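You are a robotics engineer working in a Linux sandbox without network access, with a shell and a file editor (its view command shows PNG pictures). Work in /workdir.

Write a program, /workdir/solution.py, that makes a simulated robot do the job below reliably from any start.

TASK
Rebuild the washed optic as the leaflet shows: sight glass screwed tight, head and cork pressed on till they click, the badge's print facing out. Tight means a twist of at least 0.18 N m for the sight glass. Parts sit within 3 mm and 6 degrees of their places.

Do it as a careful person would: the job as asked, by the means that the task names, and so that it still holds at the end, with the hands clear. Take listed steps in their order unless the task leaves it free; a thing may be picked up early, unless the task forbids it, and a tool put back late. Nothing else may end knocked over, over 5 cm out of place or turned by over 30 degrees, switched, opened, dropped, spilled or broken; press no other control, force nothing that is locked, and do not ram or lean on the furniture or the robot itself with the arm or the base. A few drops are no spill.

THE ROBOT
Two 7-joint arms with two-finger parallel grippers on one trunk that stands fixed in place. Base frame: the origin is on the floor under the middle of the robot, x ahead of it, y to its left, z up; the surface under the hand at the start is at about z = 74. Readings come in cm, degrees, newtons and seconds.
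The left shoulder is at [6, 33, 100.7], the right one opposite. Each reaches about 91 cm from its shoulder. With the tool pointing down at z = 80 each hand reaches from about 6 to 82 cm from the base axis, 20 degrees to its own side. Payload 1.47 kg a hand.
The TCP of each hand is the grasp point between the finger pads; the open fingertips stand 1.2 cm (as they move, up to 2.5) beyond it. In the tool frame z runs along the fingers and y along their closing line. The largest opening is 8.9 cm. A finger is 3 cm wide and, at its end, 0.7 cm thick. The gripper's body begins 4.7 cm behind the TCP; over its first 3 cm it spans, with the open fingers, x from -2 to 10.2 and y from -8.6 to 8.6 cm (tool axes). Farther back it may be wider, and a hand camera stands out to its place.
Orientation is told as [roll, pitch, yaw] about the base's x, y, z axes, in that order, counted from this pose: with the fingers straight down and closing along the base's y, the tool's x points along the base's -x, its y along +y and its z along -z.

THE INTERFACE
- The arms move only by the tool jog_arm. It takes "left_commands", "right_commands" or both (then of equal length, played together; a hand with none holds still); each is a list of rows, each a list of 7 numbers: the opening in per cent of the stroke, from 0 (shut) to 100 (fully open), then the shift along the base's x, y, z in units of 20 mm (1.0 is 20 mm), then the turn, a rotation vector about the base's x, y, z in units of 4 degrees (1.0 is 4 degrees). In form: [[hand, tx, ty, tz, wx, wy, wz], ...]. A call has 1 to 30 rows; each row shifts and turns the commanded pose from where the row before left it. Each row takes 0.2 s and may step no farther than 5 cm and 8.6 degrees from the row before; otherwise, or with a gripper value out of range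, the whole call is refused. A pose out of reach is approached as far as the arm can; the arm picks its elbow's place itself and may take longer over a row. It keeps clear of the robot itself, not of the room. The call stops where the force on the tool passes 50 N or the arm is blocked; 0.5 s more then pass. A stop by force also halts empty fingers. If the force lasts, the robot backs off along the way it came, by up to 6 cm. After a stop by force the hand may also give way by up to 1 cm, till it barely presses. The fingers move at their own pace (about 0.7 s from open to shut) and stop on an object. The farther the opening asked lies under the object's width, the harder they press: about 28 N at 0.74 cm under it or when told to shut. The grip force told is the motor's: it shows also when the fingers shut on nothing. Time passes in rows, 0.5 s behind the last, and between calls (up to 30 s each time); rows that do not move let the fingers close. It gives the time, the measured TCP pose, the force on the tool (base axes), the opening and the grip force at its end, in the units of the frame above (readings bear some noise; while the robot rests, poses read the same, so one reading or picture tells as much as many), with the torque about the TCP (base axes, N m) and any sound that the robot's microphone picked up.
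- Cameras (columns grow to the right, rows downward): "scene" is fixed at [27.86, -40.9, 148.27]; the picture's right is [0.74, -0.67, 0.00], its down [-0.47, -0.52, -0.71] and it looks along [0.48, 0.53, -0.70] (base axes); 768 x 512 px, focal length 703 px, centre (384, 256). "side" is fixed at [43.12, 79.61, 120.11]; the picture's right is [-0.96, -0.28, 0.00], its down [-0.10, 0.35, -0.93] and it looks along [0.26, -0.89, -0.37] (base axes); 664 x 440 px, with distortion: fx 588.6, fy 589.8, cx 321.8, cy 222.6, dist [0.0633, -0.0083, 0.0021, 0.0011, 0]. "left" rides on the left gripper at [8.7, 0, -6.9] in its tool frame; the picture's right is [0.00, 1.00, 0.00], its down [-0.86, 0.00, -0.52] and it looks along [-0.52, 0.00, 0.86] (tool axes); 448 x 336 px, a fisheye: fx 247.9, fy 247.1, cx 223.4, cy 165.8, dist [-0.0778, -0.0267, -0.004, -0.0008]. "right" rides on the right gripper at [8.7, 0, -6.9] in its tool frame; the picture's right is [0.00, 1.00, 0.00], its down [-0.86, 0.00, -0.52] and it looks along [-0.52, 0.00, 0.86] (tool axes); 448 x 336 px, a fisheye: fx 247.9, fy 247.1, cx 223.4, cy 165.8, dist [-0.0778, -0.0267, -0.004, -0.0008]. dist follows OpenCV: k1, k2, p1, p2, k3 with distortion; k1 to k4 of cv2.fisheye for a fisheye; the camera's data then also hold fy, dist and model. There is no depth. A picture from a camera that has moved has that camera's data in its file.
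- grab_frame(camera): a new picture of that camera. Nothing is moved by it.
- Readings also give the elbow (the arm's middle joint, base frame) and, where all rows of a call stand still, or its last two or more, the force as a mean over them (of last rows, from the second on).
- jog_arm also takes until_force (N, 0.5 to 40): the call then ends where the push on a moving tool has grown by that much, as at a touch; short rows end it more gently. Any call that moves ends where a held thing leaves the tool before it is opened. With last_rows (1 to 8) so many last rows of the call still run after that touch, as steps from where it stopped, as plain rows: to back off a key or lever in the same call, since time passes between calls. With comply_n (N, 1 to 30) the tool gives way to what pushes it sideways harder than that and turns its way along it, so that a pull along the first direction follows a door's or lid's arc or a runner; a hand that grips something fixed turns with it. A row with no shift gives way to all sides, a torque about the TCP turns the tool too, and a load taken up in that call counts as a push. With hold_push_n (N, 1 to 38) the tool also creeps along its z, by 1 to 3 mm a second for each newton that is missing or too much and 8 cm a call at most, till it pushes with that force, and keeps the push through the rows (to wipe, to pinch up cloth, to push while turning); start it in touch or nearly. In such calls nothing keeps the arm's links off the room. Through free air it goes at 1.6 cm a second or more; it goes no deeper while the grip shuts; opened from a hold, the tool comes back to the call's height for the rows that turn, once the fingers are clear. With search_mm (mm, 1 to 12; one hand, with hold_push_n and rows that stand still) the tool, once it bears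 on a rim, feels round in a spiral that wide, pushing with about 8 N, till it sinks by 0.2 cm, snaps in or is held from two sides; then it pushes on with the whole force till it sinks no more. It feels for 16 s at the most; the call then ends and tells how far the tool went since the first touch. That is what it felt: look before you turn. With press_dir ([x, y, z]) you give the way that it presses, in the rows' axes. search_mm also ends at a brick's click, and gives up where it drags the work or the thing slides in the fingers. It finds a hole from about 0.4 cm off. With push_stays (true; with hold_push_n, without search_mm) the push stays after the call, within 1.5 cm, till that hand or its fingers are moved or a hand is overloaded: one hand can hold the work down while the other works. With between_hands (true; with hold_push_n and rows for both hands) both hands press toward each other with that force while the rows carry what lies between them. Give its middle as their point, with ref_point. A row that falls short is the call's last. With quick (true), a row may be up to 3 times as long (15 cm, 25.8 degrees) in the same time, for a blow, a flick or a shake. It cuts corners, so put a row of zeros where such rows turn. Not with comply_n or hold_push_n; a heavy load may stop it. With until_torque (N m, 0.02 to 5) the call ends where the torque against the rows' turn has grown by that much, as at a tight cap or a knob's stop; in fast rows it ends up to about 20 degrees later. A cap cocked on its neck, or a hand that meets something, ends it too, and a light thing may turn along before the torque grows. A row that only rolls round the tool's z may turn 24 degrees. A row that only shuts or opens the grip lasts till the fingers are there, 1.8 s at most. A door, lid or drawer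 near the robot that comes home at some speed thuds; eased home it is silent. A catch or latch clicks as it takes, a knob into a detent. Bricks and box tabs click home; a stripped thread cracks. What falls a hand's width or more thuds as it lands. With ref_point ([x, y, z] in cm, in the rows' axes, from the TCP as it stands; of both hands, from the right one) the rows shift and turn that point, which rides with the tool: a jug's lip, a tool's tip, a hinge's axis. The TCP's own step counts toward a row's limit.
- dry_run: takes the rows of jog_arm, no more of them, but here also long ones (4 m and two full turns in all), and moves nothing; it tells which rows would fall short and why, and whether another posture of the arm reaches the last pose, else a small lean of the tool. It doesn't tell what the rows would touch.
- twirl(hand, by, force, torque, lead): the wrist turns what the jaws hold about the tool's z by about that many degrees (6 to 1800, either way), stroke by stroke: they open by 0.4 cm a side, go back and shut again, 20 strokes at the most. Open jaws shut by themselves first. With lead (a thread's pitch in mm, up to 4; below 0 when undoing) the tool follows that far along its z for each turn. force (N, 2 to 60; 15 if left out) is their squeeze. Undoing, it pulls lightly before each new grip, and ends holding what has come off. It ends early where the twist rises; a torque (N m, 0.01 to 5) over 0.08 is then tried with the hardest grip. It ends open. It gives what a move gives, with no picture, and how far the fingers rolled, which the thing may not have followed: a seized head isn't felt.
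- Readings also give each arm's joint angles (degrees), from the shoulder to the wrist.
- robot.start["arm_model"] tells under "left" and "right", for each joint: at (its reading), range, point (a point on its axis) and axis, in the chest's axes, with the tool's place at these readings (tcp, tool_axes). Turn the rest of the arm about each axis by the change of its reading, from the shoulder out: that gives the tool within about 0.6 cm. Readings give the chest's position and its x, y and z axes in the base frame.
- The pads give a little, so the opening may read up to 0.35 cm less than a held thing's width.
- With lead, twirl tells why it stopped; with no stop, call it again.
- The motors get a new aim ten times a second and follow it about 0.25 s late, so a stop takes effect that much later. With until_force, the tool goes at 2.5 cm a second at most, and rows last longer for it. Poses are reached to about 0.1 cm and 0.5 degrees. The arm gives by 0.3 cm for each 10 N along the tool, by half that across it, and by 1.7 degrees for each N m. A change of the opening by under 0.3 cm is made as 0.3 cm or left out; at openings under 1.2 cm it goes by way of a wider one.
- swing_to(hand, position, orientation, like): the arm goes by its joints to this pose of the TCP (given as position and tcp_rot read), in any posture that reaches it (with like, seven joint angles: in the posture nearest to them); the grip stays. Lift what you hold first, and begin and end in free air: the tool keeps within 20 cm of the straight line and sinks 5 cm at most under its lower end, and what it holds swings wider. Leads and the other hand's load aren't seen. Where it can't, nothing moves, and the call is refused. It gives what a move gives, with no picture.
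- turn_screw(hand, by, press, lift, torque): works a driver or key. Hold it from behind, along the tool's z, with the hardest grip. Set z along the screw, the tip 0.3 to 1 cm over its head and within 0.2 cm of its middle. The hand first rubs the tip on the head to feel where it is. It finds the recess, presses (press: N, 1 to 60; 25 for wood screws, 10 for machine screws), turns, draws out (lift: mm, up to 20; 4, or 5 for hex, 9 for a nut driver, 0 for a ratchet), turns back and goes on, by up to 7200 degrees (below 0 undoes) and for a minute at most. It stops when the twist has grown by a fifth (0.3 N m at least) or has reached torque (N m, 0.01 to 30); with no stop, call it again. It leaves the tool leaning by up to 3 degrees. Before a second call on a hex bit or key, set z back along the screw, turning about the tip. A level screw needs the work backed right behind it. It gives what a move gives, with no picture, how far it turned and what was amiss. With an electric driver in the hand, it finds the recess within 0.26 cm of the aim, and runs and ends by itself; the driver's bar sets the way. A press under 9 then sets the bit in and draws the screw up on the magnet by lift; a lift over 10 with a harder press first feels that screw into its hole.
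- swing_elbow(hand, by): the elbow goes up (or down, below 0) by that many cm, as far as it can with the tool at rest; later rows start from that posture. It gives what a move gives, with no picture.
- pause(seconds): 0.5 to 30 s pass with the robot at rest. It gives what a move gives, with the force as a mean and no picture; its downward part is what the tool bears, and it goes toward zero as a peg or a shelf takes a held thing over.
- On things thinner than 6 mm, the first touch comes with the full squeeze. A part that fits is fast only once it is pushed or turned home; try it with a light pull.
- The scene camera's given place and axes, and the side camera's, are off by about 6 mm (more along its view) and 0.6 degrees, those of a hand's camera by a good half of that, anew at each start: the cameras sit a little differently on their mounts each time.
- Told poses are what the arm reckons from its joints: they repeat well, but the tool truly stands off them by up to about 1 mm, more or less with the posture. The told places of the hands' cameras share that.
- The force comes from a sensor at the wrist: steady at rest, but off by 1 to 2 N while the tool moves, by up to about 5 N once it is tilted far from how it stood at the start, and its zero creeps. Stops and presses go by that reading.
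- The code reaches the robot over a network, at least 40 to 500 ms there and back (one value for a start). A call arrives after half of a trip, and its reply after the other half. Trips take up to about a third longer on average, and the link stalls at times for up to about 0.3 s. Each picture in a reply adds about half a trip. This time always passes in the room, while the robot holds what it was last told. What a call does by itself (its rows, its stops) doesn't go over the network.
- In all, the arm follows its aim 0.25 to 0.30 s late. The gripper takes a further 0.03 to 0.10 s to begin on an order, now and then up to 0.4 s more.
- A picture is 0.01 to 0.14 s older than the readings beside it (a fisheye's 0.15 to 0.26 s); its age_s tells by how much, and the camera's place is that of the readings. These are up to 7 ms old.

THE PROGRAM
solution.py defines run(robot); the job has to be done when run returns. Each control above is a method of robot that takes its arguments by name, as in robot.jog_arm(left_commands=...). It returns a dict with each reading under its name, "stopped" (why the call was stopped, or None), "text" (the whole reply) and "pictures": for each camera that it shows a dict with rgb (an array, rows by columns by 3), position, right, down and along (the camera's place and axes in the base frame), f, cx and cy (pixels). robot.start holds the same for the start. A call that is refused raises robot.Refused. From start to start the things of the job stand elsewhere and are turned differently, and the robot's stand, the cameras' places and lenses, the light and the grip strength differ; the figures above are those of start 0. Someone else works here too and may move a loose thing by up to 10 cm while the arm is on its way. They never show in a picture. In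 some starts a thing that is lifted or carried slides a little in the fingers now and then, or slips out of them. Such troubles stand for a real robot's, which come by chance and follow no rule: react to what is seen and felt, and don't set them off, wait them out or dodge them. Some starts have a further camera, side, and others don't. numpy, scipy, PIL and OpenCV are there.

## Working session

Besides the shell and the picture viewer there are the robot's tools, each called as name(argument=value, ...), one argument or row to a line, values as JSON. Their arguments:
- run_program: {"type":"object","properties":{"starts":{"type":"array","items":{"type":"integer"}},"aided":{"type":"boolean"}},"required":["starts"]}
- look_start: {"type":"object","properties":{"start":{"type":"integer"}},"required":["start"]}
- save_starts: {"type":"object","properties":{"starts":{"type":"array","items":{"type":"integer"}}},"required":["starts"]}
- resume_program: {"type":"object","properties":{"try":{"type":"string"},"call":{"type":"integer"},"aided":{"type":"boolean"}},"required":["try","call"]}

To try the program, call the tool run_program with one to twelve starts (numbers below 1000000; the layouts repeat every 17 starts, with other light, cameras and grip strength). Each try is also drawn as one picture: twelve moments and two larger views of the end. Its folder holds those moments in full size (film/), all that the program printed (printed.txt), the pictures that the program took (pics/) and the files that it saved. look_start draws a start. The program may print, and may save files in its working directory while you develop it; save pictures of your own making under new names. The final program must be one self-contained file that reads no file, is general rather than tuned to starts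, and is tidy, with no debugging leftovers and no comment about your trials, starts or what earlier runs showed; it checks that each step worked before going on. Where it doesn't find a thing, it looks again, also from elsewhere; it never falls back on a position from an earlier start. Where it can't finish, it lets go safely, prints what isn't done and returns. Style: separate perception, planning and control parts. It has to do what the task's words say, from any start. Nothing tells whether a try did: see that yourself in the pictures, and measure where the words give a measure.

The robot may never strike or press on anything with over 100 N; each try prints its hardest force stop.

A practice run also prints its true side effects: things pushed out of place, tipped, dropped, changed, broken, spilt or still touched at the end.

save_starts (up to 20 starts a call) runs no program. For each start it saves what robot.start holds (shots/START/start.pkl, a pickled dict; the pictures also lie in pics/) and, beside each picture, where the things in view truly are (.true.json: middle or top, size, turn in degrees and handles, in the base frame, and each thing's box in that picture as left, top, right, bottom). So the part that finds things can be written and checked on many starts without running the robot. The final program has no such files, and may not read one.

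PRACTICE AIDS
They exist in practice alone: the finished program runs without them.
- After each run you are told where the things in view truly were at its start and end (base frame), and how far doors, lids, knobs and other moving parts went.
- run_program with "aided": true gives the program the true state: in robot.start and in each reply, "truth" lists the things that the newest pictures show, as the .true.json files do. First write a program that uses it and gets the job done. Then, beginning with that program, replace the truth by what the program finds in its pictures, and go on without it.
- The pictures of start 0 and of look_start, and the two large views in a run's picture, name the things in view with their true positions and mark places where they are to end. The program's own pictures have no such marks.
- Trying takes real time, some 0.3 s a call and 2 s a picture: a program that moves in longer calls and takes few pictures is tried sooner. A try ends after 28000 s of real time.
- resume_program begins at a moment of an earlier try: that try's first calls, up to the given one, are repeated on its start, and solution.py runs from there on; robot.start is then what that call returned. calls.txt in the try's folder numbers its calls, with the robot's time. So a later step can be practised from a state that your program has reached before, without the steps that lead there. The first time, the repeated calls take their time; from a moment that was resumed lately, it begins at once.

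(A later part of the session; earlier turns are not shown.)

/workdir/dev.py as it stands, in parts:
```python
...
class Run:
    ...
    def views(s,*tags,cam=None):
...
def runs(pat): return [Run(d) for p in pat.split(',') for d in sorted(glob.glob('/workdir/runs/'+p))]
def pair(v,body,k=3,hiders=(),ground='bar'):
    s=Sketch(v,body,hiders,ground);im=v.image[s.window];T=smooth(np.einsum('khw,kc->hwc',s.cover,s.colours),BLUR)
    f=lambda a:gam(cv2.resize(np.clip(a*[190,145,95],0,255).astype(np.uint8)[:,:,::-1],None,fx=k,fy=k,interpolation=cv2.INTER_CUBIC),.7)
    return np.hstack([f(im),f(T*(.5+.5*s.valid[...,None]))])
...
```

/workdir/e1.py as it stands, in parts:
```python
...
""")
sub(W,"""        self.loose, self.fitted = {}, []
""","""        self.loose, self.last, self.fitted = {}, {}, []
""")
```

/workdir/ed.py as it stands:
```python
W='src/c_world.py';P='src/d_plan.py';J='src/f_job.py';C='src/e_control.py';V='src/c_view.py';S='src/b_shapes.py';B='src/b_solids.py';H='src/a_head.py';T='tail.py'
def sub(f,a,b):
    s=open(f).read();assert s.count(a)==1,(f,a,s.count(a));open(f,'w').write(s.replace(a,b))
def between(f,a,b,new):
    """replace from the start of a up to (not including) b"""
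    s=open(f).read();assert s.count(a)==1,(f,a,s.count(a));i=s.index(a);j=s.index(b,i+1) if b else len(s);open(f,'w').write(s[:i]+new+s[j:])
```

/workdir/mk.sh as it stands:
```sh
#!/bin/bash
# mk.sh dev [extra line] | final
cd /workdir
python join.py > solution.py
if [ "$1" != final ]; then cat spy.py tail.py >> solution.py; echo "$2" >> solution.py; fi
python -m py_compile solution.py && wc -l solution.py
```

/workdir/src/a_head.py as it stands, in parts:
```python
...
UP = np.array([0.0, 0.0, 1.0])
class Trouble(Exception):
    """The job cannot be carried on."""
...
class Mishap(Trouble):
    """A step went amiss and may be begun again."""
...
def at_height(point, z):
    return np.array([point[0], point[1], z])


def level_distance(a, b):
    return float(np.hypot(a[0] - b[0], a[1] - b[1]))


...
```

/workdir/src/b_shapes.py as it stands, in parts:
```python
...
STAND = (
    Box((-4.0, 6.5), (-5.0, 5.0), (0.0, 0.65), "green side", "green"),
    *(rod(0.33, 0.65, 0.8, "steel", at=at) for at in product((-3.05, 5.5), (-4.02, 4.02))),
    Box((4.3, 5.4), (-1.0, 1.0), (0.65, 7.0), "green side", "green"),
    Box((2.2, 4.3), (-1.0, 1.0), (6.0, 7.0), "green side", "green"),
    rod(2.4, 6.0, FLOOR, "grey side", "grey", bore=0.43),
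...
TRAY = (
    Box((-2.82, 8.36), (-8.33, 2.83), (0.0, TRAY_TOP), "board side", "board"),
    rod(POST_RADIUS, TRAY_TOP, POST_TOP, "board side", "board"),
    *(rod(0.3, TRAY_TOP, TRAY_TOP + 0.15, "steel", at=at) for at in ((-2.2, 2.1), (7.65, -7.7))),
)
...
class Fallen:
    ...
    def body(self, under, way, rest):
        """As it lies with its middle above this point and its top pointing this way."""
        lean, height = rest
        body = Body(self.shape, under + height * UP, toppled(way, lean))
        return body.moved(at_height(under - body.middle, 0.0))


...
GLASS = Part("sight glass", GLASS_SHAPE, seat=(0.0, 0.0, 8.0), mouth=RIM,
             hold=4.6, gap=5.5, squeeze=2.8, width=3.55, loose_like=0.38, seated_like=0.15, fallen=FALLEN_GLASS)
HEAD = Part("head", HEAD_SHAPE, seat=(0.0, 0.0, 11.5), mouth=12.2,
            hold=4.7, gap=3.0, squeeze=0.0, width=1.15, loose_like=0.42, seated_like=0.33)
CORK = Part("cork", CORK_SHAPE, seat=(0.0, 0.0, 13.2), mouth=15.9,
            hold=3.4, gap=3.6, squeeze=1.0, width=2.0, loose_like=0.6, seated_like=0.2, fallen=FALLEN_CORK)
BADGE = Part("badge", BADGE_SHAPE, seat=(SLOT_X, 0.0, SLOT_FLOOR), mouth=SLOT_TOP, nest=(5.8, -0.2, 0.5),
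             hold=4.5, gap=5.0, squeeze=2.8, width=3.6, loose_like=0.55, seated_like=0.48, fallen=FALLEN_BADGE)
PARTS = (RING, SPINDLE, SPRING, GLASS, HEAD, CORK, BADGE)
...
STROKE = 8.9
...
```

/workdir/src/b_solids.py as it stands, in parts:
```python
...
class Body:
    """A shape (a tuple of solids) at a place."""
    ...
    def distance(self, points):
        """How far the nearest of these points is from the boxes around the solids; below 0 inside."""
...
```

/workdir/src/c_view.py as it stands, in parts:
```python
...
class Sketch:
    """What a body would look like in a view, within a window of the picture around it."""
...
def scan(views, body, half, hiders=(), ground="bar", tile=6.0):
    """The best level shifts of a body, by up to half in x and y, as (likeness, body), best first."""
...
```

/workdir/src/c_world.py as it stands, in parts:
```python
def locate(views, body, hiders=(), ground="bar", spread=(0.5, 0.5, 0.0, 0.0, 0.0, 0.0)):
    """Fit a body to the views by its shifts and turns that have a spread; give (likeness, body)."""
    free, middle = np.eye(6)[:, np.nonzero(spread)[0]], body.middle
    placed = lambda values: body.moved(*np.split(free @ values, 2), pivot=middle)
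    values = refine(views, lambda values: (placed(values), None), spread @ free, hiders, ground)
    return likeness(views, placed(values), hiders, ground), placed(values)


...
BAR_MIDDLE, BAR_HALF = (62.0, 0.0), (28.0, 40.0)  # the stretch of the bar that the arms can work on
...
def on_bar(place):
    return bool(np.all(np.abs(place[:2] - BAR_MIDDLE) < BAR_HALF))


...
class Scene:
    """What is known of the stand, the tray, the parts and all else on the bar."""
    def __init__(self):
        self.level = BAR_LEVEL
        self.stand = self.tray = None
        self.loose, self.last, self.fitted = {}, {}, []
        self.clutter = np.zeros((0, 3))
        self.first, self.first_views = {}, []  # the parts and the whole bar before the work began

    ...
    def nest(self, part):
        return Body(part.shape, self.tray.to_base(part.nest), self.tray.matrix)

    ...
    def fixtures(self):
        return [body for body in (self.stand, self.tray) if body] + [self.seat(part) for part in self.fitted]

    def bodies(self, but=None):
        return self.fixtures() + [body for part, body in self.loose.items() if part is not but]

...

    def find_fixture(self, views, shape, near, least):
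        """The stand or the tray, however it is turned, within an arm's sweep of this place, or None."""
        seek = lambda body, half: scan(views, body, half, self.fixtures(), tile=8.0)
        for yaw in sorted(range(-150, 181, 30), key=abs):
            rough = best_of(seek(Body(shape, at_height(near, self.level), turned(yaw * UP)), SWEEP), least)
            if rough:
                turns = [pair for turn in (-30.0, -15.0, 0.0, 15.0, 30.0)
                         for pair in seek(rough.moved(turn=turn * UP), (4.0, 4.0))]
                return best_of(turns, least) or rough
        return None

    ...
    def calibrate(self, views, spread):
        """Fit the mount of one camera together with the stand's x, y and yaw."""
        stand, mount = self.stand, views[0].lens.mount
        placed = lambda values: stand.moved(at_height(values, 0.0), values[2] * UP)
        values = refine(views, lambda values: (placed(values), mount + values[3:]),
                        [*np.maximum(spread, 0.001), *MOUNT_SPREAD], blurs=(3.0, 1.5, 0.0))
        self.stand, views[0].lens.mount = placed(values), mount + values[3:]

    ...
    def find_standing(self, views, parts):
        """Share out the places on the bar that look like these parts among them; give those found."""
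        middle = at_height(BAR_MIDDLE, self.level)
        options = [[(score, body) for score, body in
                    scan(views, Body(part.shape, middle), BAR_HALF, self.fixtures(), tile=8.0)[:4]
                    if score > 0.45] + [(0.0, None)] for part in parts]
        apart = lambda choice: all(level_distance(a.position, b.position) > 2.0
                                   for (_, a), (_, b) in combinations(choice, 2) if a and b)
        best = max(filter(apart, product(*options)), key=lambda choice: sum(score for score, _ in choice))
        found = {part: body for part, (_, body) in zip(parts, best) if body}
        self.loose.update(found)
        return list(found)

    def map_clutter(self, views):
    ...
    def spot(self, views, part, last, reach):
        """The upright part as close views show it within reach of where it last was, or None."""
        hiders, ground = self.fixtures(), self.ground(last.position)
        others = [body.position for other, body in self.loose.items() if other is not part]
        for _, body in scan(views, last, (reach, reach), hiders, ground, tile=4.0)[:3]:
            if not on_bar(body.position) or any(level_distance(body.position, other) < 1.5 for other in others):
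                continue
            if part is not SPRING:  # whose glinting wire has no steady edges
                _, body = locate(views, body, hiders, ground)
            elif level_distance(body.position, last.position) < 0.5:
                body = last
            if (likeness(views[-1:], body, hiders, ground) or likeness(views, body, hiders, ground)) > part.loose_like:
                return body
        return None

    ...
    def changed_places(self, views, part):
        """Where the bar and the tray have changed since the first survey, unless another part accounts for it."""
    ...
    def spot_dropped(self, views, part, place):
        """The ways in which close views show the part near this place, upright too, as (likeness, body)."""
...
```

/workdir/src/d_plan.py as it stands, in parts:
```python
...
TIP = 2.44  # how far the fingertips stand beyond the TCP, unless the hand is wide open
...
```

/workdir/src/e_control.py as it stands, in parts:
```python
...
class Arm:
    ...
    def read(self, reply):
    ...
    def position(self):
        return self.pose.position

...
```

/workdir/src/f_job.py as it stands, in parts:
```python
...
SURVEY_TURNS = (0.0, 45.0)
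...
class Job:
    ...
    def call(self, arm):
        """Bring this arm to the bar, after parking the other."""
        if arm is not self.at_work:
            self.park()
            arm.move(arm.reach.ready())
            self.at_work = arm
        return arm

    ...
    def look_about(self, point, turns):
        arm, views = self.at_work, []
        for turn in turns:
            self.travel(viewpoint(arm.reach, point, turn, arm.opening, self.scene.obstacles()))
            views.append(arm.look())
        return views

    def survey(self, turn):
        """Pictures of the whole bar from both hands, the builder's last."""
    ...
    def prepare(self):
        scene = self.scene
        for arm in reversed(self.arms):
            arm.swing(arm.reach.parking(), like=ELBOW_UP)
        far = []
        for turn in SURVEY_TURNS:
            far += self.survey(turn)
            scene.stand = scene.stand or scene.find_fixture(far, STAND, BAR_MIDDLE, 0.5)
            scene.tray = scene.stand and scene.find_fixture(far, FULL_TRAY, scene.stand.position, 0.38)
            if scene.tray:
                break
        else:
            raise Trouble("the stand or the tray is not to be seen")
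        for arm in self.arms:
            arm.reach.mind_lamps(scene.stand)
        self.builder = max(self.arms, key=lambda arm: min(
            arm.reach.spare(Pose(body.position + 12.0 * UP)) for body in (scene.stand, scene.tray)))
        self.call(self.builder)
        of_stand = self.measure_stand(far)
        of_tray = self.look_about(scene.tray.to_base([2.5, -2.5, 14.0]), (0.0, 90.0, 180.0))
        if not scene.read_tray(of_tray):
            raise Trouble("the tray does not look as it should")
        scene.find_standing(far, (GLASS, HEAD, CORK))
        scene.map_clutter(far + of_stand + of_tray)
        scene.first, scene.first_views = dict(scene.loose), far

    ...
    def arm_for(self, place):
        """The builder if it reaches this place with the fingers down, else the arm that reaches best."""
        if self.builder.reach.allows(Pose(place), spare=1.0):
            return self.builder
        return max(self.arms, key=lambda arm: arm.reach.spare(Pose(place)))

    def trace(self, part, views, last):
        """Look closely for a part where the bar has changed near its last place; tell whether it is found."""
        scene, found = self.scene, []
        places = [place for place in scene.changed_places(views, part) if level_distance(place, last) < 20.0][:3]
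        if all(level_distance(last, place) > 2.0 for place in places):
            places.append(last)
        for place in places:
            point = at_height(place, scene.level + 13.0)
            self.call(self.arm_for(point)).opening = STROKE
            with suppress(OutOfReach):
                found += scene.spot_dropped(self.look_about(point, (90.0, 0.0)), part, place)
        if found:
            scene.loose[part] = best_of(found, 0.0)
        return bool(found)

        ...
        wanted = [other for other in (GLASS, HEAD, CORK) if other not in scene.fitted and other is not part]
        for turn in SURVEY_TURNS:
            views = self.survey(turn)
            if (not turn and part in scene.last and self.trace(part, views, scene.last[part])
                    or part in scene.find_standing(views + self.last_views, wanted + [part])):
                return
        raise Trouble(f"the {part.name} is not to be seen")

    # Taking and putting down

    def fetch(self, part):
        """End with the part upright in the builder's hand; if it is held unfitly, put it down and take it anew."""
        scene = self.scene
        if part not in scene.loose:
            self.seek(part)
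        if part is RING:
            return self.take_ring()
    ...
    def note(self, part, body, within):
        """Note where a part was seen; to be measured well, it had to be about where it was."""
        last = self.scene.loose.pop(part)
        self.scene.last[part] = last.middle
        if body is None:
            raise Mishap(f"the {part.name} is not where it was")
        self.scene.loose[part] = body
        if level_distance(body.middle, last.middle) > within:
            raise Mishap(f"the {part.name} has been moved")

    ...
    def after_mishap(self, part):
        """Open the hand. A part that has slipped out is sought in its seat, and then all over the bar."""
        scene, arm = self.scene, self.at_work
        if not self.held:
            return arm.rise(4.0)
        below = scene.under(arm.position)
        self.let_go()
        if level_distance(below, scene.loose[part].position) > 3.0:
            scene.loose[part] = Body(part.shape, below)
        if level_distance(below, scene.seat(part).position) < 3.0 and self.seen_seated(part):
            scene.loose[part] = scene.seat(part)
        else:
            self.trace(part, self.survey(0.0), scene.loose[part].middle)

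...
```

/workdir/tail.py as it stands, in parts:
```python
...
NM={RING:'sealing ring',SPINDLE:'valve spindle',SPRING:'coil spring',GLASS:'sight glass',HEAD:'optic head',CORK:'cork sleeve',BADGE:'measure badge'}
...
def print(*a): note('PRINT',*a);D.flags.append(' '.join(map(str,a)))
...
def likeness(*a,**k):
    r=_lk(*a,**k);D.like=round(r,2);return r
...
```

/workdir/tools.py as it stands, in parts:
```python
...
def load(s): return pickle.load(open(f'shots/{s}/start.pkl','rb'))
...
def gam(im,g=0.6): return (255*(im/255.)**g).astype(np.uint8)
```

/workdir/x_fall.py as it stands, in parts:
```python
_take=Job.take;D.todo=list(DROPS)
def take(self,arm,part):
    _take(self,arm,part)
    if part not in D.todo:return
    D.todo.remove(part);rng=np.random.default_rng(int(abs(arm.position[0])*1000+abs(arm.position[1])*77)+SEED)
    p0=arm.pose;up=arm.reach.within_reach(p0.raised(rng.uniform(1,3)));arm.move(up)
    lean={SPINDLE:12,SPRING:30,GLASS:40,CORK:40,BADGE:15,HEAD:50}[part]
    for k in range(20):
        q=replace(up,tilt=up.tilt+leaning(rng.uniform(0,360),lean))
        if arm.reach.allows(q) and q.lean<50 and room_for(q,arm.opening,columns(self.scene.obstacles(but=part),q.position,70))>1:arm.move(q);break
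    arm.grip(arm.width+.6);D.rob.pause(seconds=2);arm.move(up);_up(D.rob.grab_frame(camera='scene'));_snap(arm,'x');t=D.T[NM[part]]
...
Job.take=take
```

```bash
cd /workdir && awk '/STEP head/{c=1} /STEP badge/{c=0} c' runs/070_start79/calls.log | grep -B5 -A3 "heard" | cut -c1-170; grep "top\|seated\|inhand" runs/070_start79/log.txt | tail -17; echo; awk '/STEP cork/{c=1} c' runs/070_start80/log.txt | head -24 | cut -c1-200; ls runs/070_start80 | grep cork | head -14 | tr '\n' ' '; cat dev.py | head -40
```

```text
225 455s l jog_ 4r g0.00 d[-0.06,0.04,-0.4] t[0.0,0.0,0.0]  -> [56.43,3.01,91.18] [0.0,-0.3,-0.2] F[0.3,0.8,3.5] w1.12 g27.7 
226 456s l jog_ 4r g0.00 d[-0.06,0.05,-0.4] t[0.1,0.2,0.0]  -> [56.42,3.01,91.07] [0.0,-0.5,-0.2] F[0.2,1.2,7.9] w1.12 g28.3 
227 458s l jog_ 4r g0.00 d[-0.07,0.07,-0.4] t[0.1,0.4,0.0]  -> [56.44,3.01,91.03] [0.0,-0.3,-0.2] F[0.4,0.5,12.5] w1.12 g28.1 
228 459s l jog_ 4r g0.00 d[-0.06,0.05,-0.4] t[0.1,0.2,0.0]  -> [56.42,3.01,90.92] [0.1,-0.3,-0.1] F[-1.2,2.1,17.4] w1.12 g28.2 
229 461s l jog_ 4r g0.00 d[-0.11,0.1,-0.4] t[0.0,0.2,0.0]  -> [56.41,3.03,90.87] [-0.1,-0.5,-0.1] F[0.2,0.8,20.9] w1.12 g28.1 
230 462s l jog_ 4r g0.00 d[-0.08,0.07,-0.4] t[0.2,0.4,0.0]  -> [56.44,3.04,90.6] [-0.3,-0.3,-0.1] F[2.0,-0.1,22.1] w1.12 g28.2 ['heard: snap']
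231 464s l jog_ 4r g0.00 d[0.17,-0.11,0.6] t[0.4,0.2,0.0]  -> [56.49,3.01,90.58] [0.3,0.4,0.0] F[4.2,-0.9,13.2] w1.12 g27.5 
232 465s l jog_ 4r g0.00 d[0.28,-0.15,0.6] t[-0.2,-0.5,0.0]  -> [56.51,3.0,90.58] [0.3,0.6,0.0] F[-1.2,1.0,7.2] w1.12 g27.5 
233 466s l jog_ 4r g0.00 d[0.09,-0.07,0.46] t[-0.2,-0.7,0.0]  -> [56.5,3.0,90.58] [0.5,0.5,0.0] F[0.5,0.5,1.5] w1.12 g27.8 
--
268 518s l jog_ 4r g1.00 d[-0.06,0.04,-0.4] t[0.0,0.0,0.0]  -> [56.39,3.03,91.68] [-0.2,-0.3,-0.1] F[2.5,-1.5,0.9] w2.05 g27.5 
269 519s l jog_ 4r g1.00 d[0.01,-0.01,-0.4] t[0.1,0.3,0.0]  -> [56.41,3.05,91.33] [-0.2,0.0,-0.1] F[3.1,-1.2,0.6] w2.05 g27.7 
270 520s l jog_ 4r g1.00 d[0.04,-0.01,-0.4] t[0.1,-0.0,0.0]  -> [56.42,3.05,90.92] [-0.2,0.0,-0.1] F[2.9,-1.5,0.9] w2.05 g27.8 
271 522s l jog_ 4r g1.00 d[0.06,-0.03,-0.4] t[0.1,-0.0,0.0]  -> [56.45,3.02,90.75] [-0.1,0.0,-0.1] F[-1.1,1.2,6.5] w2.05 g27.9 
272 523s l jog_ 4r g1.00 d[-0.05,0.04,-0.4] t[0.0,0.0,0.0]  -> [56.45,3.01,90.72] [-0.2,-0.1,-0.1] F[-1.3,0.7,10.3] w2.05 g27.7 
273 524s l jog_ 4r g1.00 d[-0.07,0.04,-0.4] t[0.1,0.1,0.0]  -> [56.45,3.02,90.64] [-0.2,-0.3,0.0] F[-1.2,2.3,15.3] w2.08 g27.3 ['heard: snap']
274 526s l jog_ 4r g1.00 d[-0.02,0.06,0.6] t[0.1,0.3,0.0]  -> [56.47,3.0,90.63] [0.2,0.0,0.0] F[3.3,-2.4,4.7] w2.08 g27.5 
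275 527s l jog_ 4r g1.00 d[0.1,-0.07,0.28] t[-0.3,0.0,0.0]  -> [56.48,3.0,90.63] [0.2,0.2,-0.1] F[2.4,-1.9,2.5] w2.08 g27.6 
276 529s l jog_ 4r g1.00 d[0.07,-0.06,0.15] t[-0.3,-0.2,0.0]  -> [56.48,3.02,90.63] [-0.1,0.3,0.0] F[0.6,0.1,0.0] w2.05 g27.6 
281   inhand lift [-0.02  0.02  0.  ] tilt 0 w 3.52 g 16.8 
287   inhand over [0.07 0.04 0.01] tilt 0 w 3.52 g 16.8 
295   inhand cross [-0.01  0.01  0.2 ] tilt 0 w 3.52 g 16.6 
422   top glass 0.02
424   seated True 0.43 (array([-0.01, -0.02, -0.03]), 0)
444   inhand lift [-0.03 -0.03  0.08] tilt 0 w 1.15 g 28.2 
451   inhand over [0.05 0.03 0.1 ] tilt 2 w 1.15 g 27.8 
474   top head 0.07
477   seated True 0.62 (array([-0.11, -0.02,  0.07]), 2)
497   inhand lift [ 0.1  -0.06  0.03] tilt 0 w 2.08 g 28.1 
502   inhand over [ 0.05 -0.05  0.03] tilt 0 w 2.08 g 28.2 
537   top head 0.04
539   seated True 0.61 (array([-0.11, -0.02,  0.07]), 2)
565   inhand lift [0.2  0.02 0.01] tilt 0 w 3.6 g 20.7 
573   inhand over [0.18 0.01 0.02] tilt 0 w 3.6 g 20.3 
588   inhand over [0.16 0.03 0.03] tilt 0 w 3.6 g 20.7 
601   seated True 0.74 (array([ 0.01, -0.02, -0.03]), 0)

557 STEP cork
573   spot 2.0 None None
573   spot 12.0 None None
573 PRINT Once more: the cork is not where it was.
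615   changed [62. 14.] [ 92. -44.] true [71.2, 2.1, 75.2]
628   spot 2.5 [-5.92 12.86  2.2 ] tilt 0 0.0 0.62
628   fallen [62. 14.] [(0.65, 119, 94), (0.65, -65, 94)] [-4.42 13.87  2.02] tilt 0 93.8
646   spot 2.5 None None
646   fallen [71.22 18.15] [] None
678   fallen [66.79 15.96] [] None
678 PRINT Once more: the cork is not where it was.
718   changed [62. 14.] [ 92. -44.] true [71.2, 2.1, 75.2]
730   spot 2.5 [-6.02 12.7   2.2 ] tilt 0 0.0 0.62
730   fallen [62. 14.] [(0.66, 123, 94), (0.66, -60, 94)] [-4.68 13.96  2.02] tilt 0 93.8
747   spot 2.5 None None
747   fallen [66.79 15.96] [(0.66, 11, 94)] [-0.84 14.51  2.02] tilt 0 93.8
776   fallen [70.37 16.61] [] None
776 PRINT Once more: the cork is not where it was.
816   changed [62. 14.] [ 94. -43.] [ 94. -35.] true [71.2, 2.1, 75.2]
828   spot 2.5 [-5.96 12.85  2.2 ] tilt 0 0.0 0.62
828   fallen [62. 14.] [(0.65, 125, 94), (0.65, -58, 94)] [-4.83 13.99  2.02] tilt 0 93.8
845   spot 2.5 None None
845   fallen [70.37 16.61] [] None
872   fallen [66.36 16.1 ] [] None
l053_cork_measure.pkl l054_cork_measure.pkl l055_cork_survey.pkl l056_cork_survey.pkl l057_cork_survey.pkl l058_cork_survey.pkl l059_cork_survey.pkl l060_cork_survey.pkl l061_cork_trace.pkl l062_cork_trace.pkl l063_cork_trace.pkl l064_cork_trace.pkl l065_cork_measure.pkl l066_cork_measure.pkl import pickle,glob,os,time,sys
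src=''.join(open(f).read() for f in sorted(glob.glob('/workdir/src/[a-f]_*.py'),key=lambda f:f.replace('b_solids','b_a')))
exec(compile(src,'core','exec'))
from tools import mosaic,lab,gam
np.set_printoptions(precision=2,suppress=True,linewidth=170)
NM=dict(ring='sealing ring',spindle='valve spindle',spring='coil spring',glass='sight glass',head='optic head',cork='cork sleeve',badge='measure badge')
class Run:
    def __init__(s,d):
        s.d=d;s.files=sorted(glob.glob(d+'/l[0-9]*.pkl'));s.lens={};s.start=int(d.split('start')[1]);s.cache={}
        s.T={}
        import json
        for f in glob.glob(f'/workdir/shots/{s.start%17}/pics/*.true.json'):
            for t in json.load(open(f))['things']:s.T[t['name']]=t
        sp=s.T['coil spring']['centre'];s.C=np.array([sp[0]-2.2,sp[1]-12,74.]);s.post=np.array([sp[0],sp[1]+5.8,74.])
    def views(s,*tags,cam=None):
        out=[]
        for f in s.files:
            if not any(f.endswith('_'+t+'.pkl') for t in tags):continue
            if f not in s.cache:
                r=pickle.load(open(f,'rb'))
                if r['cam'] not in('left','right'):continue
                if r['cam'] not in s.lens:s.lens[r['cam']]=Lens(r['pic'])
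                M=r['R']@np.diag([-1.,1,-1]);tilt=tilt_of(M[:,2])
                v=View(r['pic'],s.lens[r['cam']],Pose(r['p'],bearing((turned(-tilt)@M)[:,0]),tilt),r['w']);v.rgb=r['pic']['rgb'];v.cam=r['cam'];v.w=r['w'];v.tag=r['tag']
                t=r.get('truth') or [];t=t['things'] if isinstance(t,dict) else t;v.truth={x['name']:x for x in t};s.cache[f]=v
            if cam in(None,s.cache[f].cam):out.append(s.cache[f])
        return out
def runs(pat): return [Run(d) for p in pat.split(',') for d in sorted(glob.glob('/workdir/runs/'+p))]
def pair(v,body,k=3,hiders=(),ground='bar'):
    s=Sketch(v,body,hiders,ground);im=v.image[s.window];T=smooth(np.einsum('khw,kc->hwc',s.cover,s.colours),BLUR)
    f=lambda a:gam(cv2.resize(np.clip(a*[190,145,95],0,255).astype(np.uint8)[:,:,::-1],None,fx=k,fy=k,interpolation=cv2.INTER_CUBIC),.7)
    return np.hstack([f(im),f(T*(.5+.5*s.valid[...,None]))])
def outline(v,bodies,box,k=3):
    x0,y0,x1,y1=box;im=gam(cv2.resize(v.rgb[y0:y1,x0:x1,::-1],None,fx=k,fy=k,interpolation=cv2.INTER_CUBIC),.65)
    px=np.stack(np.meshgrid((np.arange((x1-x0)*k)+.5)/k-.5+x0,(np.arange((y1-y0)*k)+.5)/k-.5+y0),-1);c,A=v.frame();r=v.lens.rays_of(px).reshape(-1,3)@A.T
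    D=np.full(len(r),np.inf);P=np.full(len(r),-1)
    for b in bodies:
        d,p=b.cast(c,r);m=d<D;D[m]=d[m];P[m]=p[m]
    P=P.reshape(im.shape[:2]);e=np.zeros(P.shape,bool);e[1:]|=P[1:]!=P[:-1];e[:,1:]|=P[:,1:]!=P[:,:-1]
    e&=(np.add.outer(np.arange(P.shape[0]),2*np.arange(P.shape[1]))%5<2);im[e]=(0,255,0);return im
```

```bash
cd /workdir && grep "^[0-9]* stand" runs/070_start80/log.txt; cat > t80.py <<'E'
from dev import *
r=Run('/workdir/runs/070_start80')
vs=r.views('cork_measure')[:2]
f=[f for f in r.files if 'cork_measure' in f][0]
vs[0].lens.mount=pickle.load(open(f,'rb'))['mount']
sc=Scene();sc.stand=Body(STAND,r.C);sc.tray=Body(TRAY,r.post);sc.fitted=list(PARTS[:5])
b=Body(CORK.shape,np.array([71.2,2.1,74.]))
print([Sketch(v,b,sc.fixtures()).likeness() for v in vs],[(round(s,2),x.position) for s,x in scan(vs,b,(2,2),sc.fixtures(),tile=4.0)[:3]])
print([v.pose for v in vs])
top=np.hstack([gam(v.rgb[:,:,::-1],.7) for v in vs])
ps=[pair(v,b,3,sc.fixtures()) for v in vs]
h=max(p.shape[0] for p in ps);bot=np.hstack([np.pad(p,((0,h-p.shape[0]),(0,0),(0,0))) for p in ps])
w=max(top.shape[1],bot.shape[1])
cv2.imwrite('o.png',np.vstack([np.pad(a,((0,0),(0,w-a.shape[1]),(0,0))) for a in (top,bot)]))
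E
python t80.py; for d in runs/0[4-7]*; do [ -f $d/log.txt ] && awk '/STEP/{s=$3 $4} /  spot 2.0/&&$NF!="None"{print s,$NF}' $d/log.txt; done | sort | awk '{a[$1]=a[$1]" "$2} END{for(k in a)print k, substr(a[k],1,110), "...", substr(a[k],length(a[k])-20)}'
```

```text
93 stand [61.52 -1.87 74.  ] err [0.02 0.13 0.  ] -0.04 tray -0.01 left mount [ 0.09 -0.22 -0.06  0.18 -0.15  0.13]
[nan, 0.7842466235160828] [(0.66, array([71.2 ,  2.25, 74.  ]))]
[Pose(position=array([71.27, 18.12, 84.39]), yaw=np.float64(92.0), tilt=array([ 0.01, -0.2 ,  0.  ])), Pose(position=array([71.24, 18.1 , 84.42]), yaw=np.float64(2.200000000000002), tilt=array([-0.2 , -0.01,  0.  ]))]
0.86    ...   
0.77     ...    
0.68        ...       
0.59      ...     
0.87     ...    
0.78         ...        
0.88   ...  
0.79     ...    
0.6   ...  
0.89    ...   
0.7      ...     
0.8    ...   
0.9      ...     
0.51   ...  
valvespindle  0.67 0.67 0.69 0.69 0.71 0.72 0.72 0.73 0.73 0.74 0.74 0.74 0.75 0.75 0.75 0.75 0.75 0.75 0.76 0.76 0.76 0.76 ... 3 0.84 0.85 0.85 0.86
cork  0.41 0.45 0.45 0.46 0.46 0.49 0.49 0.51 0.76 0.81 0.81 0.81 0.82 0.82 0.84 0.84 0.84 0.84 0.84 0.84 0.84 0.84 ...  0.9 0.9 0.9 0.9 0.91
0.61   ...  
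0.52   ...  
badge  0.56 0.6 0.66 0.71 0.72 0.73 0.73 0.75 0.76 0.76 0.77 0.77 0.79 0.79 0.79 0.79 0.79 0.8 0.8 0.8 0.8 0.81 0.81 ... 1 0.81 0.82 0.83 0.83
0.71     ...    
0.62   ...  
0.53   ...  
0.81    ...   
0.72     ...    
sightglass  0.66 0.66 0.71 0.71 0.72 0.73 0.73 0.73 0.74 0.74 0.74 0.74 0.74 0.74 0.74 0.74 0.75 0.75 0.75 0.75 0.76 0.76 ... 0.8 0.8 0.8 0.81 0.82
0.82    ...   
0.73   ...  
0.46   ...  
spring  0.45 0.47 0.48 0.49 0.5 0.51 0.52 0.52 0.54 0.54 0.55 0.55 0.56 0.56 0.58 0.58 0.58 0.58 0.59 0.59 0.59 0.59  ... 2 0.63 0.65 0.66 0.66
0.83     ...    
0.74    ...   
0.65      ...     
0.56   ...  
head  0.59 0.64 0.65 0.65 0.65 0.66 0.66 0.66 0.68 0.68 0.68 0.68 0.68 0.68 0.69 0.69 0.69 0.69 0.7 0.7 0.7 0.7 0.7 ... 8 0.82 0.82 0.83 0.83
0.84    ...   
0.75    ...   
0.66       ...      
0.85    ...   
0.76     ...    
0.67      ...     
```

View /workdir/o.png

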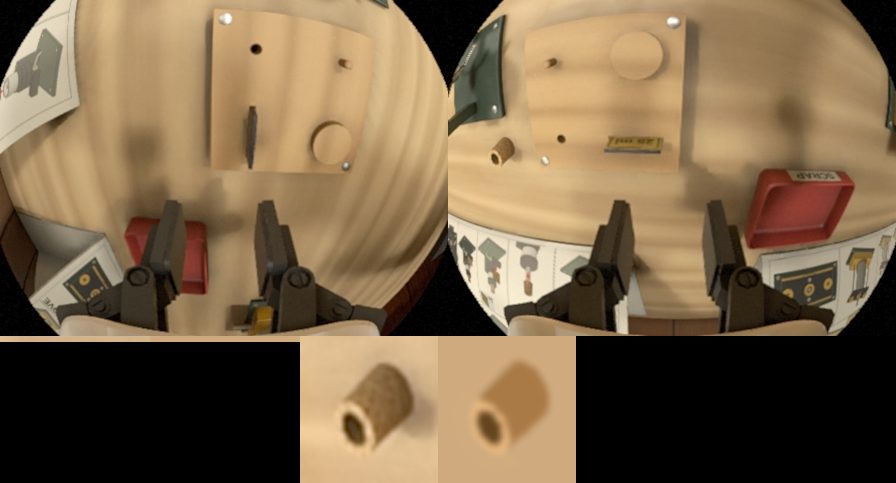

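```bash
cd /workdir && for d in runs/0[4-7]*; do [ -f $d/l000_survey_survey.pkl ] && echo -n "$(basename $d) "; done; echo; ls runs/070_start80 | grep "_survey_" | tr '\n' ' '; cat > tfind.py <<'E'
from dev import *
def setup(r):
    far=r.views('survey_survey');st=r.views('survey_measure_stand')[-4:];tr=r.views('survey_prepare')
    sc=Scene();sc.stand=Body(STAND,r.C);sc.tray=Body(TRAY,r.post)
    f=[f for f in r.files if 'survey_prepare' in f][0]
    tr[0].lens.mount=pickle.load(open(f,'rb'))['mount']
    sc.calibrate([v for v in far if v.lens is not tr[0].lens],(0,0,0))
    sc.loose.update((p,sc.nest(p)) for p in PARTS if p.nest)
    T=dict(r.T)
    for v in far+st+tr:T.update(v.truth)
    return sc,far,st,tr,T
if __name__=='__main__':
  seen=set()
  for r in runs(sys.argv[1])[::-1]:
    if r.start in seen or not any('survey_prepare' in f for f in r.files) or r.start%2!=int(sys.argv[2]):continue
    seen.add(r.start)
    sc,far,st,tr,T=setup(r);o=f'{r.start:3d}({r.start%17:2d})'
    for nm,views,hid in (('old',far,sc.fixtures()),('all',far+st+tr,sc.bodies())):
        t0=time.time();o+=f' |{nm}'
        for p,n in((GLASS,'sight glass'),(HEAD,'optic head'),(CORK,'cork sleeve')):
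            f=scan(views,Body(p.shape,at_height(BAR_MIDDLE,74.)),BAR_HALF,hid,tile=8.0)
            tru=max([s for s,b in f if level_distance(b.position,T[n]['centre'])<1.2],default=0)
            others=[T[m]['centre'] for m in('sight glass','optic head','cork sleeve')]
            s,b=[(s,b) for s,b in f if min(level_distance(b.position,c) for c in others)>2][0]
            o+=f' {tru:.2f}/{s:.2f}'+(f'@{b.position[0]-r.C[0]:.0f},{b.position[1]-r.C[1]:.0f}' if s>tru-.12 else '')
        o+=f' {time.time()-t0:.0f}s'
    print(o,flush=True)
E
export OMP_NUM_THREADS=1 OPENBLAS_NUM_THREADS=1; (timeout 560 python tfind.py '0[4-7]*' 0 > f0.txt 2>&1 & timeout 560 python tfind.py '0[4-7]*' 1 > f1.txt 2>&1; wait); cat f0.txt f1.txt
```

```text
042_start27 042_start28 042_start29 042_start30 042_start31 042_start33 042_start43 042_start59 044_start61 047_start1 047_start11 047_start2 047_start4 047_start5 047_start6 049_start11 049_start2 049_start5 050_start2 050_start5 051_start11 051_start2 051_start5 052_start1 052_start4 052_start6 053_start11 053_start2 053_start25 053_start3 053_start6 054_start0 054_start13 054_start7 054_start9 055_start11 055_start3 056_start0 056_start13 056_start2 056_start9 057_start0 057_start14 057_start16 057_start8 060_start63 060_start64 060_start65 060_start66 060_start67 060_start8 062_start68 062_start76 064_start68 064_start71 064_start72 064_start76 070_start68 070_start76 070_start78 070_start79 070_start80 070_start81 
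l000_survey_survey.pkl l001_survey_survey.pkl l002_survey_survey.pkl l003_survey_survey.pkl l004_survey_survey.pkl l005_survey_survey.pkl l006_survey_measure_stand.pkl l007_survey_measure_stand.pkl l008_survey_measure_stand.pkl l009_survey_measure_stand.pkl l010_survey_prepare.pkl l011_survey_prepare.pkl l012_survey_prepare.pkl  80(12) |old 0.73/0.44 0.73/0.57 0.52/0.54@10,20 9s |all 0.66/0.44 0.72/0.47 0.64/0.54@10,20 17s
 78(10) |old 0.70/0.43 0.72/0.42 0.73/0.60 9s |all 0.68/0.43 0.72/0.44 0.75/0.50 17s
 76( 8) |old 0.68/0.43 0.72/0.54 0.75/0.56 9s |all 0.61/0.32 0.76/0.48 0.76/0.51 17s
 68( 0) |old 0.70/0.42 0.75/0.50 0.69/0.47 9s |all 0.70/0.42 0.77/0.39 0.70/0.46 17s
 72( 4) |old 0.72/0.38 0.71/0.50 0.72/0.48 8s |all 0.64/0.36 0.75/0.42 0.77/0.50 17s
  8( 8) |old 0.63/0.34 0.63/0.51 0.72/0.55 9s |all 0.58/0.29 0.70/0.47 0.72/0.47 17s
 66(15) |old 0.77/0.42 0.79/0.52 0.78/0.64 8s |all 0.76/0.42 0.80/0.46 0.81/0.57 16s
 64(13) |old 0.64/0.42 0.78/0.53 0.74/0.49 8s |all 0.69/0.42 0.81/0.53 0.77/0.49 16s
 16(16) |old 0.57/0.32 0.67/0.43 0.61/0.50@-1,11 8s |all 0.61/0.33 0.69/0.36 0.59/0.51@9,20 15s
 14(14) |old 0.67/0.35 0.60/0.47 0.72/0.49 8s |all 0.68/0.33 0.57/0.41 0.74/0.49 15s
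  0( 0) |old 0.70/0.43 0.81/0.51 0.80/0.57 8s |all 0.72/0.43 0.82/0.41 0.82/0.51 15s
  2( 2) |old 0.69/0.38 0.72/0.52 0.68/0.64@-1,19 8s |all 0.65/0.38 0.73/0.52 0.61/0.53@9,20 15s
  6( 6) |old 0.74/0.41 0.68/0.50 0.78/0.49 8s |all 0.68/0.41 0.67/0.40 0.80/0.46 16s
  4( 4) |old 0.70/0.39 0.70/0.49 0.74/0.49 8s |all 0.63/0.35 0.72/0.40 0.77/0.48 17s
 30(13) |old 0.62/0.43 0.79/0.56 0.82/0.50 8s |all 0.67/0.43 0.81/0.55 0.82/0.54 17s
 28(11) |old 0.67/0.38 0.65/0.53@4,-3 0.73/0.61 8s |all 0.69/0.38 0.67/0.52 0.76/0.50 16s
 81(13) |old 0.74/0.43 0.78/0.55 0.80/0.51 9s |all 0.71/0.43 0.79/0.55 0.79/0.49 17s
 79(11) |old 0.76/0.43 0.79/0.58 0.84/0.66 9s |all 0.77/0.43 0.78/0.55 0.85/0.55 17s
 71( 3) |old 0.67/0.45 0.69/0.54 0.75/0.60 9s |all 0.57/0.45@5,-38 0.67/0.45 0.73/0.47 17s
 67(16) |old 0.63/0.37 0.69/0.44 0.69/0.53 9s |all 0.65/0.37 0.72/0.38 0.68/0.53 17s
 65(14) |old 0.66/0.38 0.59/0.44 0.71/0.46 9s |all 0.65/0.36 0.54/0.41 0.71/0.45 18s
 63(12) |old 0.73/0.47 0.72/0.56 0.54/0.49@9,20 9s |all 0.66/0.47 0.68/0.48 0.62/0.49 18s
  9( 9) |old 0.66/0.50 0.79/0.57 0.81/0.56 9s |all 0.66/0.50 0.75/0.50 0.84/0.54 17s
 13(13) |old 0.73/0.42 0.75/0.54 0.77/0.51 8s |all 0.69/0.42 0.76/0.53 0.77/0.46 16s
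  3( 3) |old 0.68/0.44 0.70/0.53 0.78/0.59 8s |all 0.60/0.44 0.69/0.42 0.78/0.53 15s
 11(11) |old 0.66/0.39 0.72/0.56 0.74/0.60 7s |all 0.68/0.37 0.72/0.54 0.73/0.49 15s
  7( 7) |old 0.73/0.45 0.79/0.54 0.84/0.54 8s |all 0.72/0.45 0.80/0.55 0.83/0.54 15s
 25( 8) |old 0.68/0.32 0.73/0.52 0.74/0.56 8s |all 0.59/0.32 0.75/0.48 0.73/0.52 16s
  1( 1) |old 0.67/0.42 0.71/0.49 0.77/0.51 8s |all 0.59/0.42 0.71/0.51 0.69/0.47 16s
  5( 5) |old 0.69/0.40 0.72/0.57 0.78/0.62 8s |all 0.62/0.40 0.69/0.54 0.80/0.54 16s
 61(10) |old 0.77/0.45 0.78/0.50 0.77/0.60 8s |all 0.72/0.45 0.76/0.42 0.77/0.49 16s
 59( 8) |old 0.62/0.34 0.68/0.54 0.75/0.54 8s |all 0.58/0.33 0.74/0.48 0.77/0.51 16s
 43( 9) |old 0.58/0.44 0.74/0.57 0.76/0.49 8s |all 0.58/0.44 0.72/0.47 0.77/0.49 16s
 33(16) |old 0.62/0.35 0.72/0.41 0.63/0.52@-1,19 8s |all 0.65/0.35 0.74/0.38 0.60/0.51@-26,31 16s
 31(14) |old 0.73/0.38 0.63/0.45 0.74/0.50 8s |all 0.73/0.36 0.58/0.41 0.76/0.49 15s
 29(12) |old 0.65/0.41 0.67/0.54 0.49/0.46@-1,19 8s |all 0.59/0.41 0.67/0.46 0.59/0.53@-29,22 16s
 27(10) |old 0.71/0.46 0.71/0.42 0.74/0.63@-1,20 8s |all 0.68/0.46 0.70/0.42 0.76/0.54 16s
```

```bash
cd /workdir && cat > tclose.py <<'E'
from tfind import *
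seen=set()
for r in runs(sys.argv[1])[::-1]:
    if r.start in seen or not any('cork_measure' in f for f in r.files) or not any('survey_prepare' in f for f in r.files) or r.start%2!=int(sys.argv[2]):continue
    if not r.views('cork_measure')[1].truth: continue
    seen.add(r.start)
    sc,far,st,tr,T=setup(r);o=f'{r.start:3d}({r.start%17:2d})'
    for p,k in((GLASS,'glass'),(HEAD,'head'),(CORK,'cork')):
        sc.fitted=list(PARTS[:PARTS.index(p)]);sc.loose={BADGE:sc.nest(BADGE)}
        o+=f' |{k}'
        for v in r.views(k+'_measure')[1::2]:
            T.update(v.truth);c=np.array(T[NM[k]]['centre']);hid=sc.bodies()
            others=[T[m]['centre'] for m in('sight glass','optic head','cork sleeve')]
            f=scan([v],Body(p.shape,at_height(v.pose.position,74.)),(12,12),hid,tile=4.0)[:5]
            f=[locate([v],b,hid) for s,b in f]
            free=lambda b:all(x.distance([b.position+.3*UP])>.6 for x in hid)
            tru=max([s for s,b in f if level_distance(b.position,c)<1.2],default=0)
            fa=[(s,b) for s,b in f if min(level_distance(b.position,c) for c in others)>1.5]
            o+=f' {tru:.2f}/{max([s for s,b in fa],default=0):.2f}/{max([s for s,b in fa if free(b)],default=0):.2f}'.replace('0.','.')
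    print(o,flush=True)
E
export OMP_NUM_THREADS=1 OPENBLAS_NUM_THREADS=1; (timeout 560 python tclose.py '0[4-7]*' 0 > f0.txt 2>&1 & timeout 560 python tclose.py '0[4-7]*' 1 > f1.txt 2>&1; wait); cat f0.txt f1.txt; grep -h "fallen" runs/05*/log.txt | grep "94)" | cut -c1-120 | head -8
```

```text
 80(12) |glass .78/.44/.44 |head .77/.37/.37 .64/.36/.36 .64/.37/.37 |cork .00/.57/.57 .00/.61/.55 .00/.70/.48 .00/.49/.49 .00/.60/.57 .00/.62/.00 .00/.52/.46 .00/.57/.57 .00/.58/.46 .00/.54/.00 .00/.54/.54 .00/.62/.56 .00/.56/.00 .00/.57/.56
 78(10) |glass .76/.37/.31 |head .71/.35/.26 .57/.37/.37 |cork .85/.54/.54 .79/.49/.49
 76( 8) |glass .75/.37/.33 |head .81/.56/.00 |cork .90/.75/.00
 68( 0) |glass .80/.41/.41 .73/.38/.38 |head .76/.62/.00 .62/.36/.36 |cork .88/.20/.20 .77/.50/.50
 72( 4) |glass .00/.55/.00 .79/.34/.34 .78/.39/.39 |head .67/.50/.40 |cork .87/.62/.44 .88/.65/.65
  8( 8) |glass .71/.37/.32 |head .79/.56/.00 |cork .88/.70/.57
 66(15) |glass .72/.41/.41 |head .75/.32/.32 .57/.36/.36 |cork .92/.46/.46 .81/.45/.45
 64(13) |glass .82/.48/.44 .73/.47/.40 .77/.40/.37 .72/.41/.41 |head .84/.39/.39 .64/.39/.39 |cork .90/.51/.51 .84/.49/.49
  2( 2) |glass .77/.37/.24 .00/.31/.31 .80/.31/.31 |head .79/.36/.25 |cork .89/.32/.32 .91/.31/.31
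  6( 6) |glass .79/.39/.39 |head .74/.43/.43 .79/.24/.24 .78/.24/.24 .79/.20/.20 |cork .90/.55/.55 .76/.52/.52 .78/.51/.51
  4( 4) |glass .74/.56/.24 |head .67/.40/.35 .67/.42/.00 .63/.46/.36 |cork .85/.51/.46 .86/.65/.65 .85/.64/.64 .86/.64/.64 .87/.64/.64
 30(13) |glass .80/.50/.43 .72/.39/.39 |head .80/.63/.35 .63/.35/.35 |cork .87/.45/.45 .85/.50/.50
 28(11) |glass .83/.38/.38 .62/.34/.34 .79/.35/.35 |head .73/.57/.57 |cork .85/.49/.49
 81(13) |glass .81/.51/.44 .72/.41/.41 |head .84/.49/.33 .62/.38/.35 |cork .91/.41/.41 .81/.49/.49
 79(11) |glass .84/.42/.42 .69/.32/.32 |head .74/.56/.56 |cork .88/.53/.53
 71( 3) |glass .78/.37/.36 .77/.41/.32 .70/.40/.40 |head .83/.48/.00 .55/.36/.36 |cork .88/.51/.51 .79/.53/.53
 67(16) |glass .80/.41/.41 .77/.28/.28 |head .83/.35/.35 .65/.24/.24 |cork .85/.56/.56
 65(14) |glass .75/.28/.28 |head .78/.51/.00 .79/.56/.00 .84/.56/.00 .65/.23/.23 |cork .84/.60/.60
 63(12) |glass .76/.43/.43 |head .76/.36/.36 .65/.36/.36 .00/.37/.37 .70/.34/.34 |cork .82/.64/.00 .90/.67/.00 .85/.43/.43
  5( 5) |glass .75/.50/.00 .75/.38/.25 |head .69/.48/.30 |cork .89/.47/.47 .90/.45/.45
 11(11) |glass .80/.42/.42 .00/.31/.31 .00/.29/.29 .00/.33/.33 .67/.31/.31 |head .74/.49/.49 |cork .86/.46/.46 .40/.43/.43 .46/.45/.45 .33/.45/.45 .81/.52/.52
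  1( 1) |glass .55/.50/.24 .56/.38/.26 .56/.40/.26 |head .81/.60/.00 .68/.46/.33 .69/.43/.31 .68/.46/.32 .68/.43/.32 |cork .85/.50/.50
 59( 8) |glass .75/.35/.35 |head .83/.54/.00 |cork .90/.73/.00
 43( 9) |glass .78/.40/.40 .77/.32/.32 |head .76/.40/.40 .70/.29/.26 |cork .85/.50/.50
 33(16) |glass .79/.43/.43 .77/.30/.30 .77/.31/.31 .76/.59/.00 |head .78/.37/.37 .67/.59/.25 |cork .87/.54/.54 .53/.58/.58 .00/.62/.55 .00/.68/.58 .00/.62/.00 .00/.68/.61 .00/.68/.60 .00/.64/.55
 31(14) |glass .78/.28/.28 |head .79/.52/.00 .69/.25/.25 |cork .86/.53/.53
 29(12) |glass .79/.41/.41 |head .75/.39/.39 .62/.37/.37 |cork .87/.66/.00 .84/.48/.48
 27(10) |glass .72/.31/.31 |head .75/.36/.25 .54/.35/.35 |cork .88/.45/.45 .80/.59/.59
814   fallen [ 57.6 -11.6] [(0.77, -44, 94), (0.72, 135, 94)] [ 0.03 -0.13  0.05] tilt 93 93.8
830   fallen [ 53.6 -10.8] [(0.76, -46, 94), (0.75, 135, 94)] [ 0.06 -0.1   0.05] tilt 93 93.8
862   fallen [ 57.94 -12.63] [(0.81, -43, 94), (0.74, 136, 94)] [ 0.1  -0.07  0.05] tilt 93 93.8
921   fallen [ 45.25 -10.82] [(0.75, 86, 94), (0.74, -97, 94)] [0.07 0.03 0.05] tilt 93 93.8
241   fallen [66.4 14.4] [(0.64, 161, 95), (0.64, 161, 94), (0.63, -18, 89), (0.63, -18, 86)] [0.03 0.04 0.01] tilt 97 9
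504   fallen [62.55  9.45] [(0.56, 168, 86), (0.56, 169, 82), (0.55, -4, 99), (0.54, 0, 94)] [-0.42  0.29 -0.46] tilt 10
```

```bash
cd /workdir && cp -r src src_bak7 && python - <<'E'
from ed import *
sub(W,'''        self.loose, self.last, self.fitted = {}, {}, []
''','''        self.loose, self.fitted = {}, []
        self.vain = {part: [] for part in PARTS}  # where each part has been sought in vain since it was last seen
''')
sub(W,'''    def find_fixture(self''','''    def can_stand(self, part, body):
        """Whether this place is on the bar and clear of the stand and of the tray, unless the part is kept there."""
        room = min(fixture.distance([body.position + 0.7 * UP]) for fixture in (self.stand, self.tray))
        return on_bar(body.position) and (room > 0.5 or bool(part.nest))

    def ranked(self, part, found):
        """These (likeness, body), best first; a likeness counts for less where the part was sought in vain."""
        visits = lambda body: sum(level_distance(place, body.middle) < 2.5 for place in self.vain[part])
        return sorted(((score * 0.8 ** visits(body), body) for score, body in found), key=lambda pair: -pair[0])

    def find_fixture(self''')
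sub(W,'''        middle = at_height(BAR_MIDDLE, self.level)
        options = [[(score, body) for score, body in
                    scan(views, Body(part.shape, middle), BAR_HALF, self.fixtures(), tile=8.0)[:4]
                    if score > 0.45] + [(0.0, None)] for part in parts]
''','''        hiders = self.fixtures() + [body for part, body in self.loose.items() if part not in parts]
        options = []
        for part in parts:
            places = scan(views, Body(part.shape, at_height(BAR_MIDDLE, self.level)), BAR_HALF, hiders, tile=8.0)
            likely = [(score, body) for score, body in places if score > 0.45 and self.can_stand(part, body)]
            options.append(self.ranked(part, likely)[:4] + [(0.0, None)])
''')
sub(W,'''        for _, body in scan(views, last, (reach, reach), hiders, ground, tile=4.0)[:3]:
            if not on_bar(body.position) or any(level_distance(body.position, other) < 1.5 for other in others):
''','''        for _, body in scan(views, last, (reach, reach), hiders, ground, tile=4.0)[:4]:
            if not self.can_stand(part, body) or any(level_distance(body.position, other) < 1.5 for other in others):
''')
sub(S,'width=3.55, loose_like=0.38','width=3.55, loose_like=0.45')
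sub(S,'width=2.0, loose_like=0.6,','width=2.0, loose_like=0.65,')
sub(J,'scene.find_standing(far, (GLASS, HEAD, CORK))','scene.find_standing(far + of_stand + of_tray, (GLASS, HEAD, CORK))')
s=open(J).read()
a=s.index('    def trace(');b=s.index('    # Taking and putting down')
s=s[:a]+'''    def trace(self, part, views, guesses):
        """Look closely for a part at these places, and where the bar has changed near the first of them."""
        scene, found = self.scene, []
        places = [place for place in scene.changed_places(views, part) if level_distance(place, guesses[0]) < 20.0][:3]
        for guess in guesses:
            if all(level_distance(guess, place) > 2.0 for place in places):
                places.append(guess)
        for place in places:
            point = at_height(place, scene.level + 13.0)
            self.call(self.arm_for(point)).opening = STROKE
            with suppress(OutOfReach):
                found += scene.spot_dropped(self.look_about(point, (90.0, 0.0)), part, place)
        if found:
            scene.loose[part] = scene.ranked(part, found)[0][1]

    def seek(self, part):
        """Look all over the bar and round the stand for a part whose place is not known."""
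        scene = self.scene
        wanted = [other for other in (GLASS, HEAD, CORK) if other not in scene.fitted and other is not part]
        for turn in SURVEY_TURNS:
            far = self.survey(turn)
            close = self.look_about(at_height(scene.stand.position, scene.top() + TIP + 2.0), (270.0, 90.0))
            scene.find_standing(far + close + self.last_views, wanted + [part])
            if scene.vain[part] and not turn:
                standing = [scene.loose[part].middle] if part in scene.loose and not part.nest else []
                self.trace(part, far, scene.vain[part][:1] + standing)
            if part in scene.loose:
                return
        raise Trouble(f"the {part.name} is not to be seen")

'''+s[b:]
open(J,'w').write(s)
sub(J,'''        last = self.scene.loose.pop(part)
        self.scene.last[part] = last.middle
        if body is None:
            raise Mishap(f"the {part.name} is not where it was")
        self.scene.loose[part] = body
''','''        last = self.scene.loose.pop(part)
        if body is None:
            self.scene.vain[part].append(last.middle)
            raise Mishap(f"the {part.name} is not where it was")
        self.scene.loose[part], self.scene.vain[part] = body, []
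''')
sub(J,'self.trace(part, self.survey(0.0), scene.loose[part].middle)','self.trace(part, self.survey(0.0), [scene.loose[part].middle])')
sub(W,'''among them; give those found."""''','''among them."""''')
sub(W,'''        found = {part: body for part, (_, body) in zip(parts, best) if body}
        self.loose.update(found)
        return list(found)
''','''        self.loose.update((part, body) for part, (_, body) in zip(parts, best) if body)
''')
E
awk 'length>120' src/*; grep -n "scene.last\|self.last\b" src/* tail.py x_fall.py; ./mk.sh dev '
_pr=Job.prepare
def _pr2(j):
    _pr(j)
    if j.scene.stand.position[1]<0: note("first",j.scene.loose[CORK].position); j.scene.loose[CORK]=Body(CORK.shape,j.scene.stand.position+[9.7,20.1,0])
    else: j.scene.loose[HEAD]=Body(HEAD.shape,j.scene.stand.position+[-14,24,0])
Job.prepare=_pr2
'
```

```text
1945 solution.py
```

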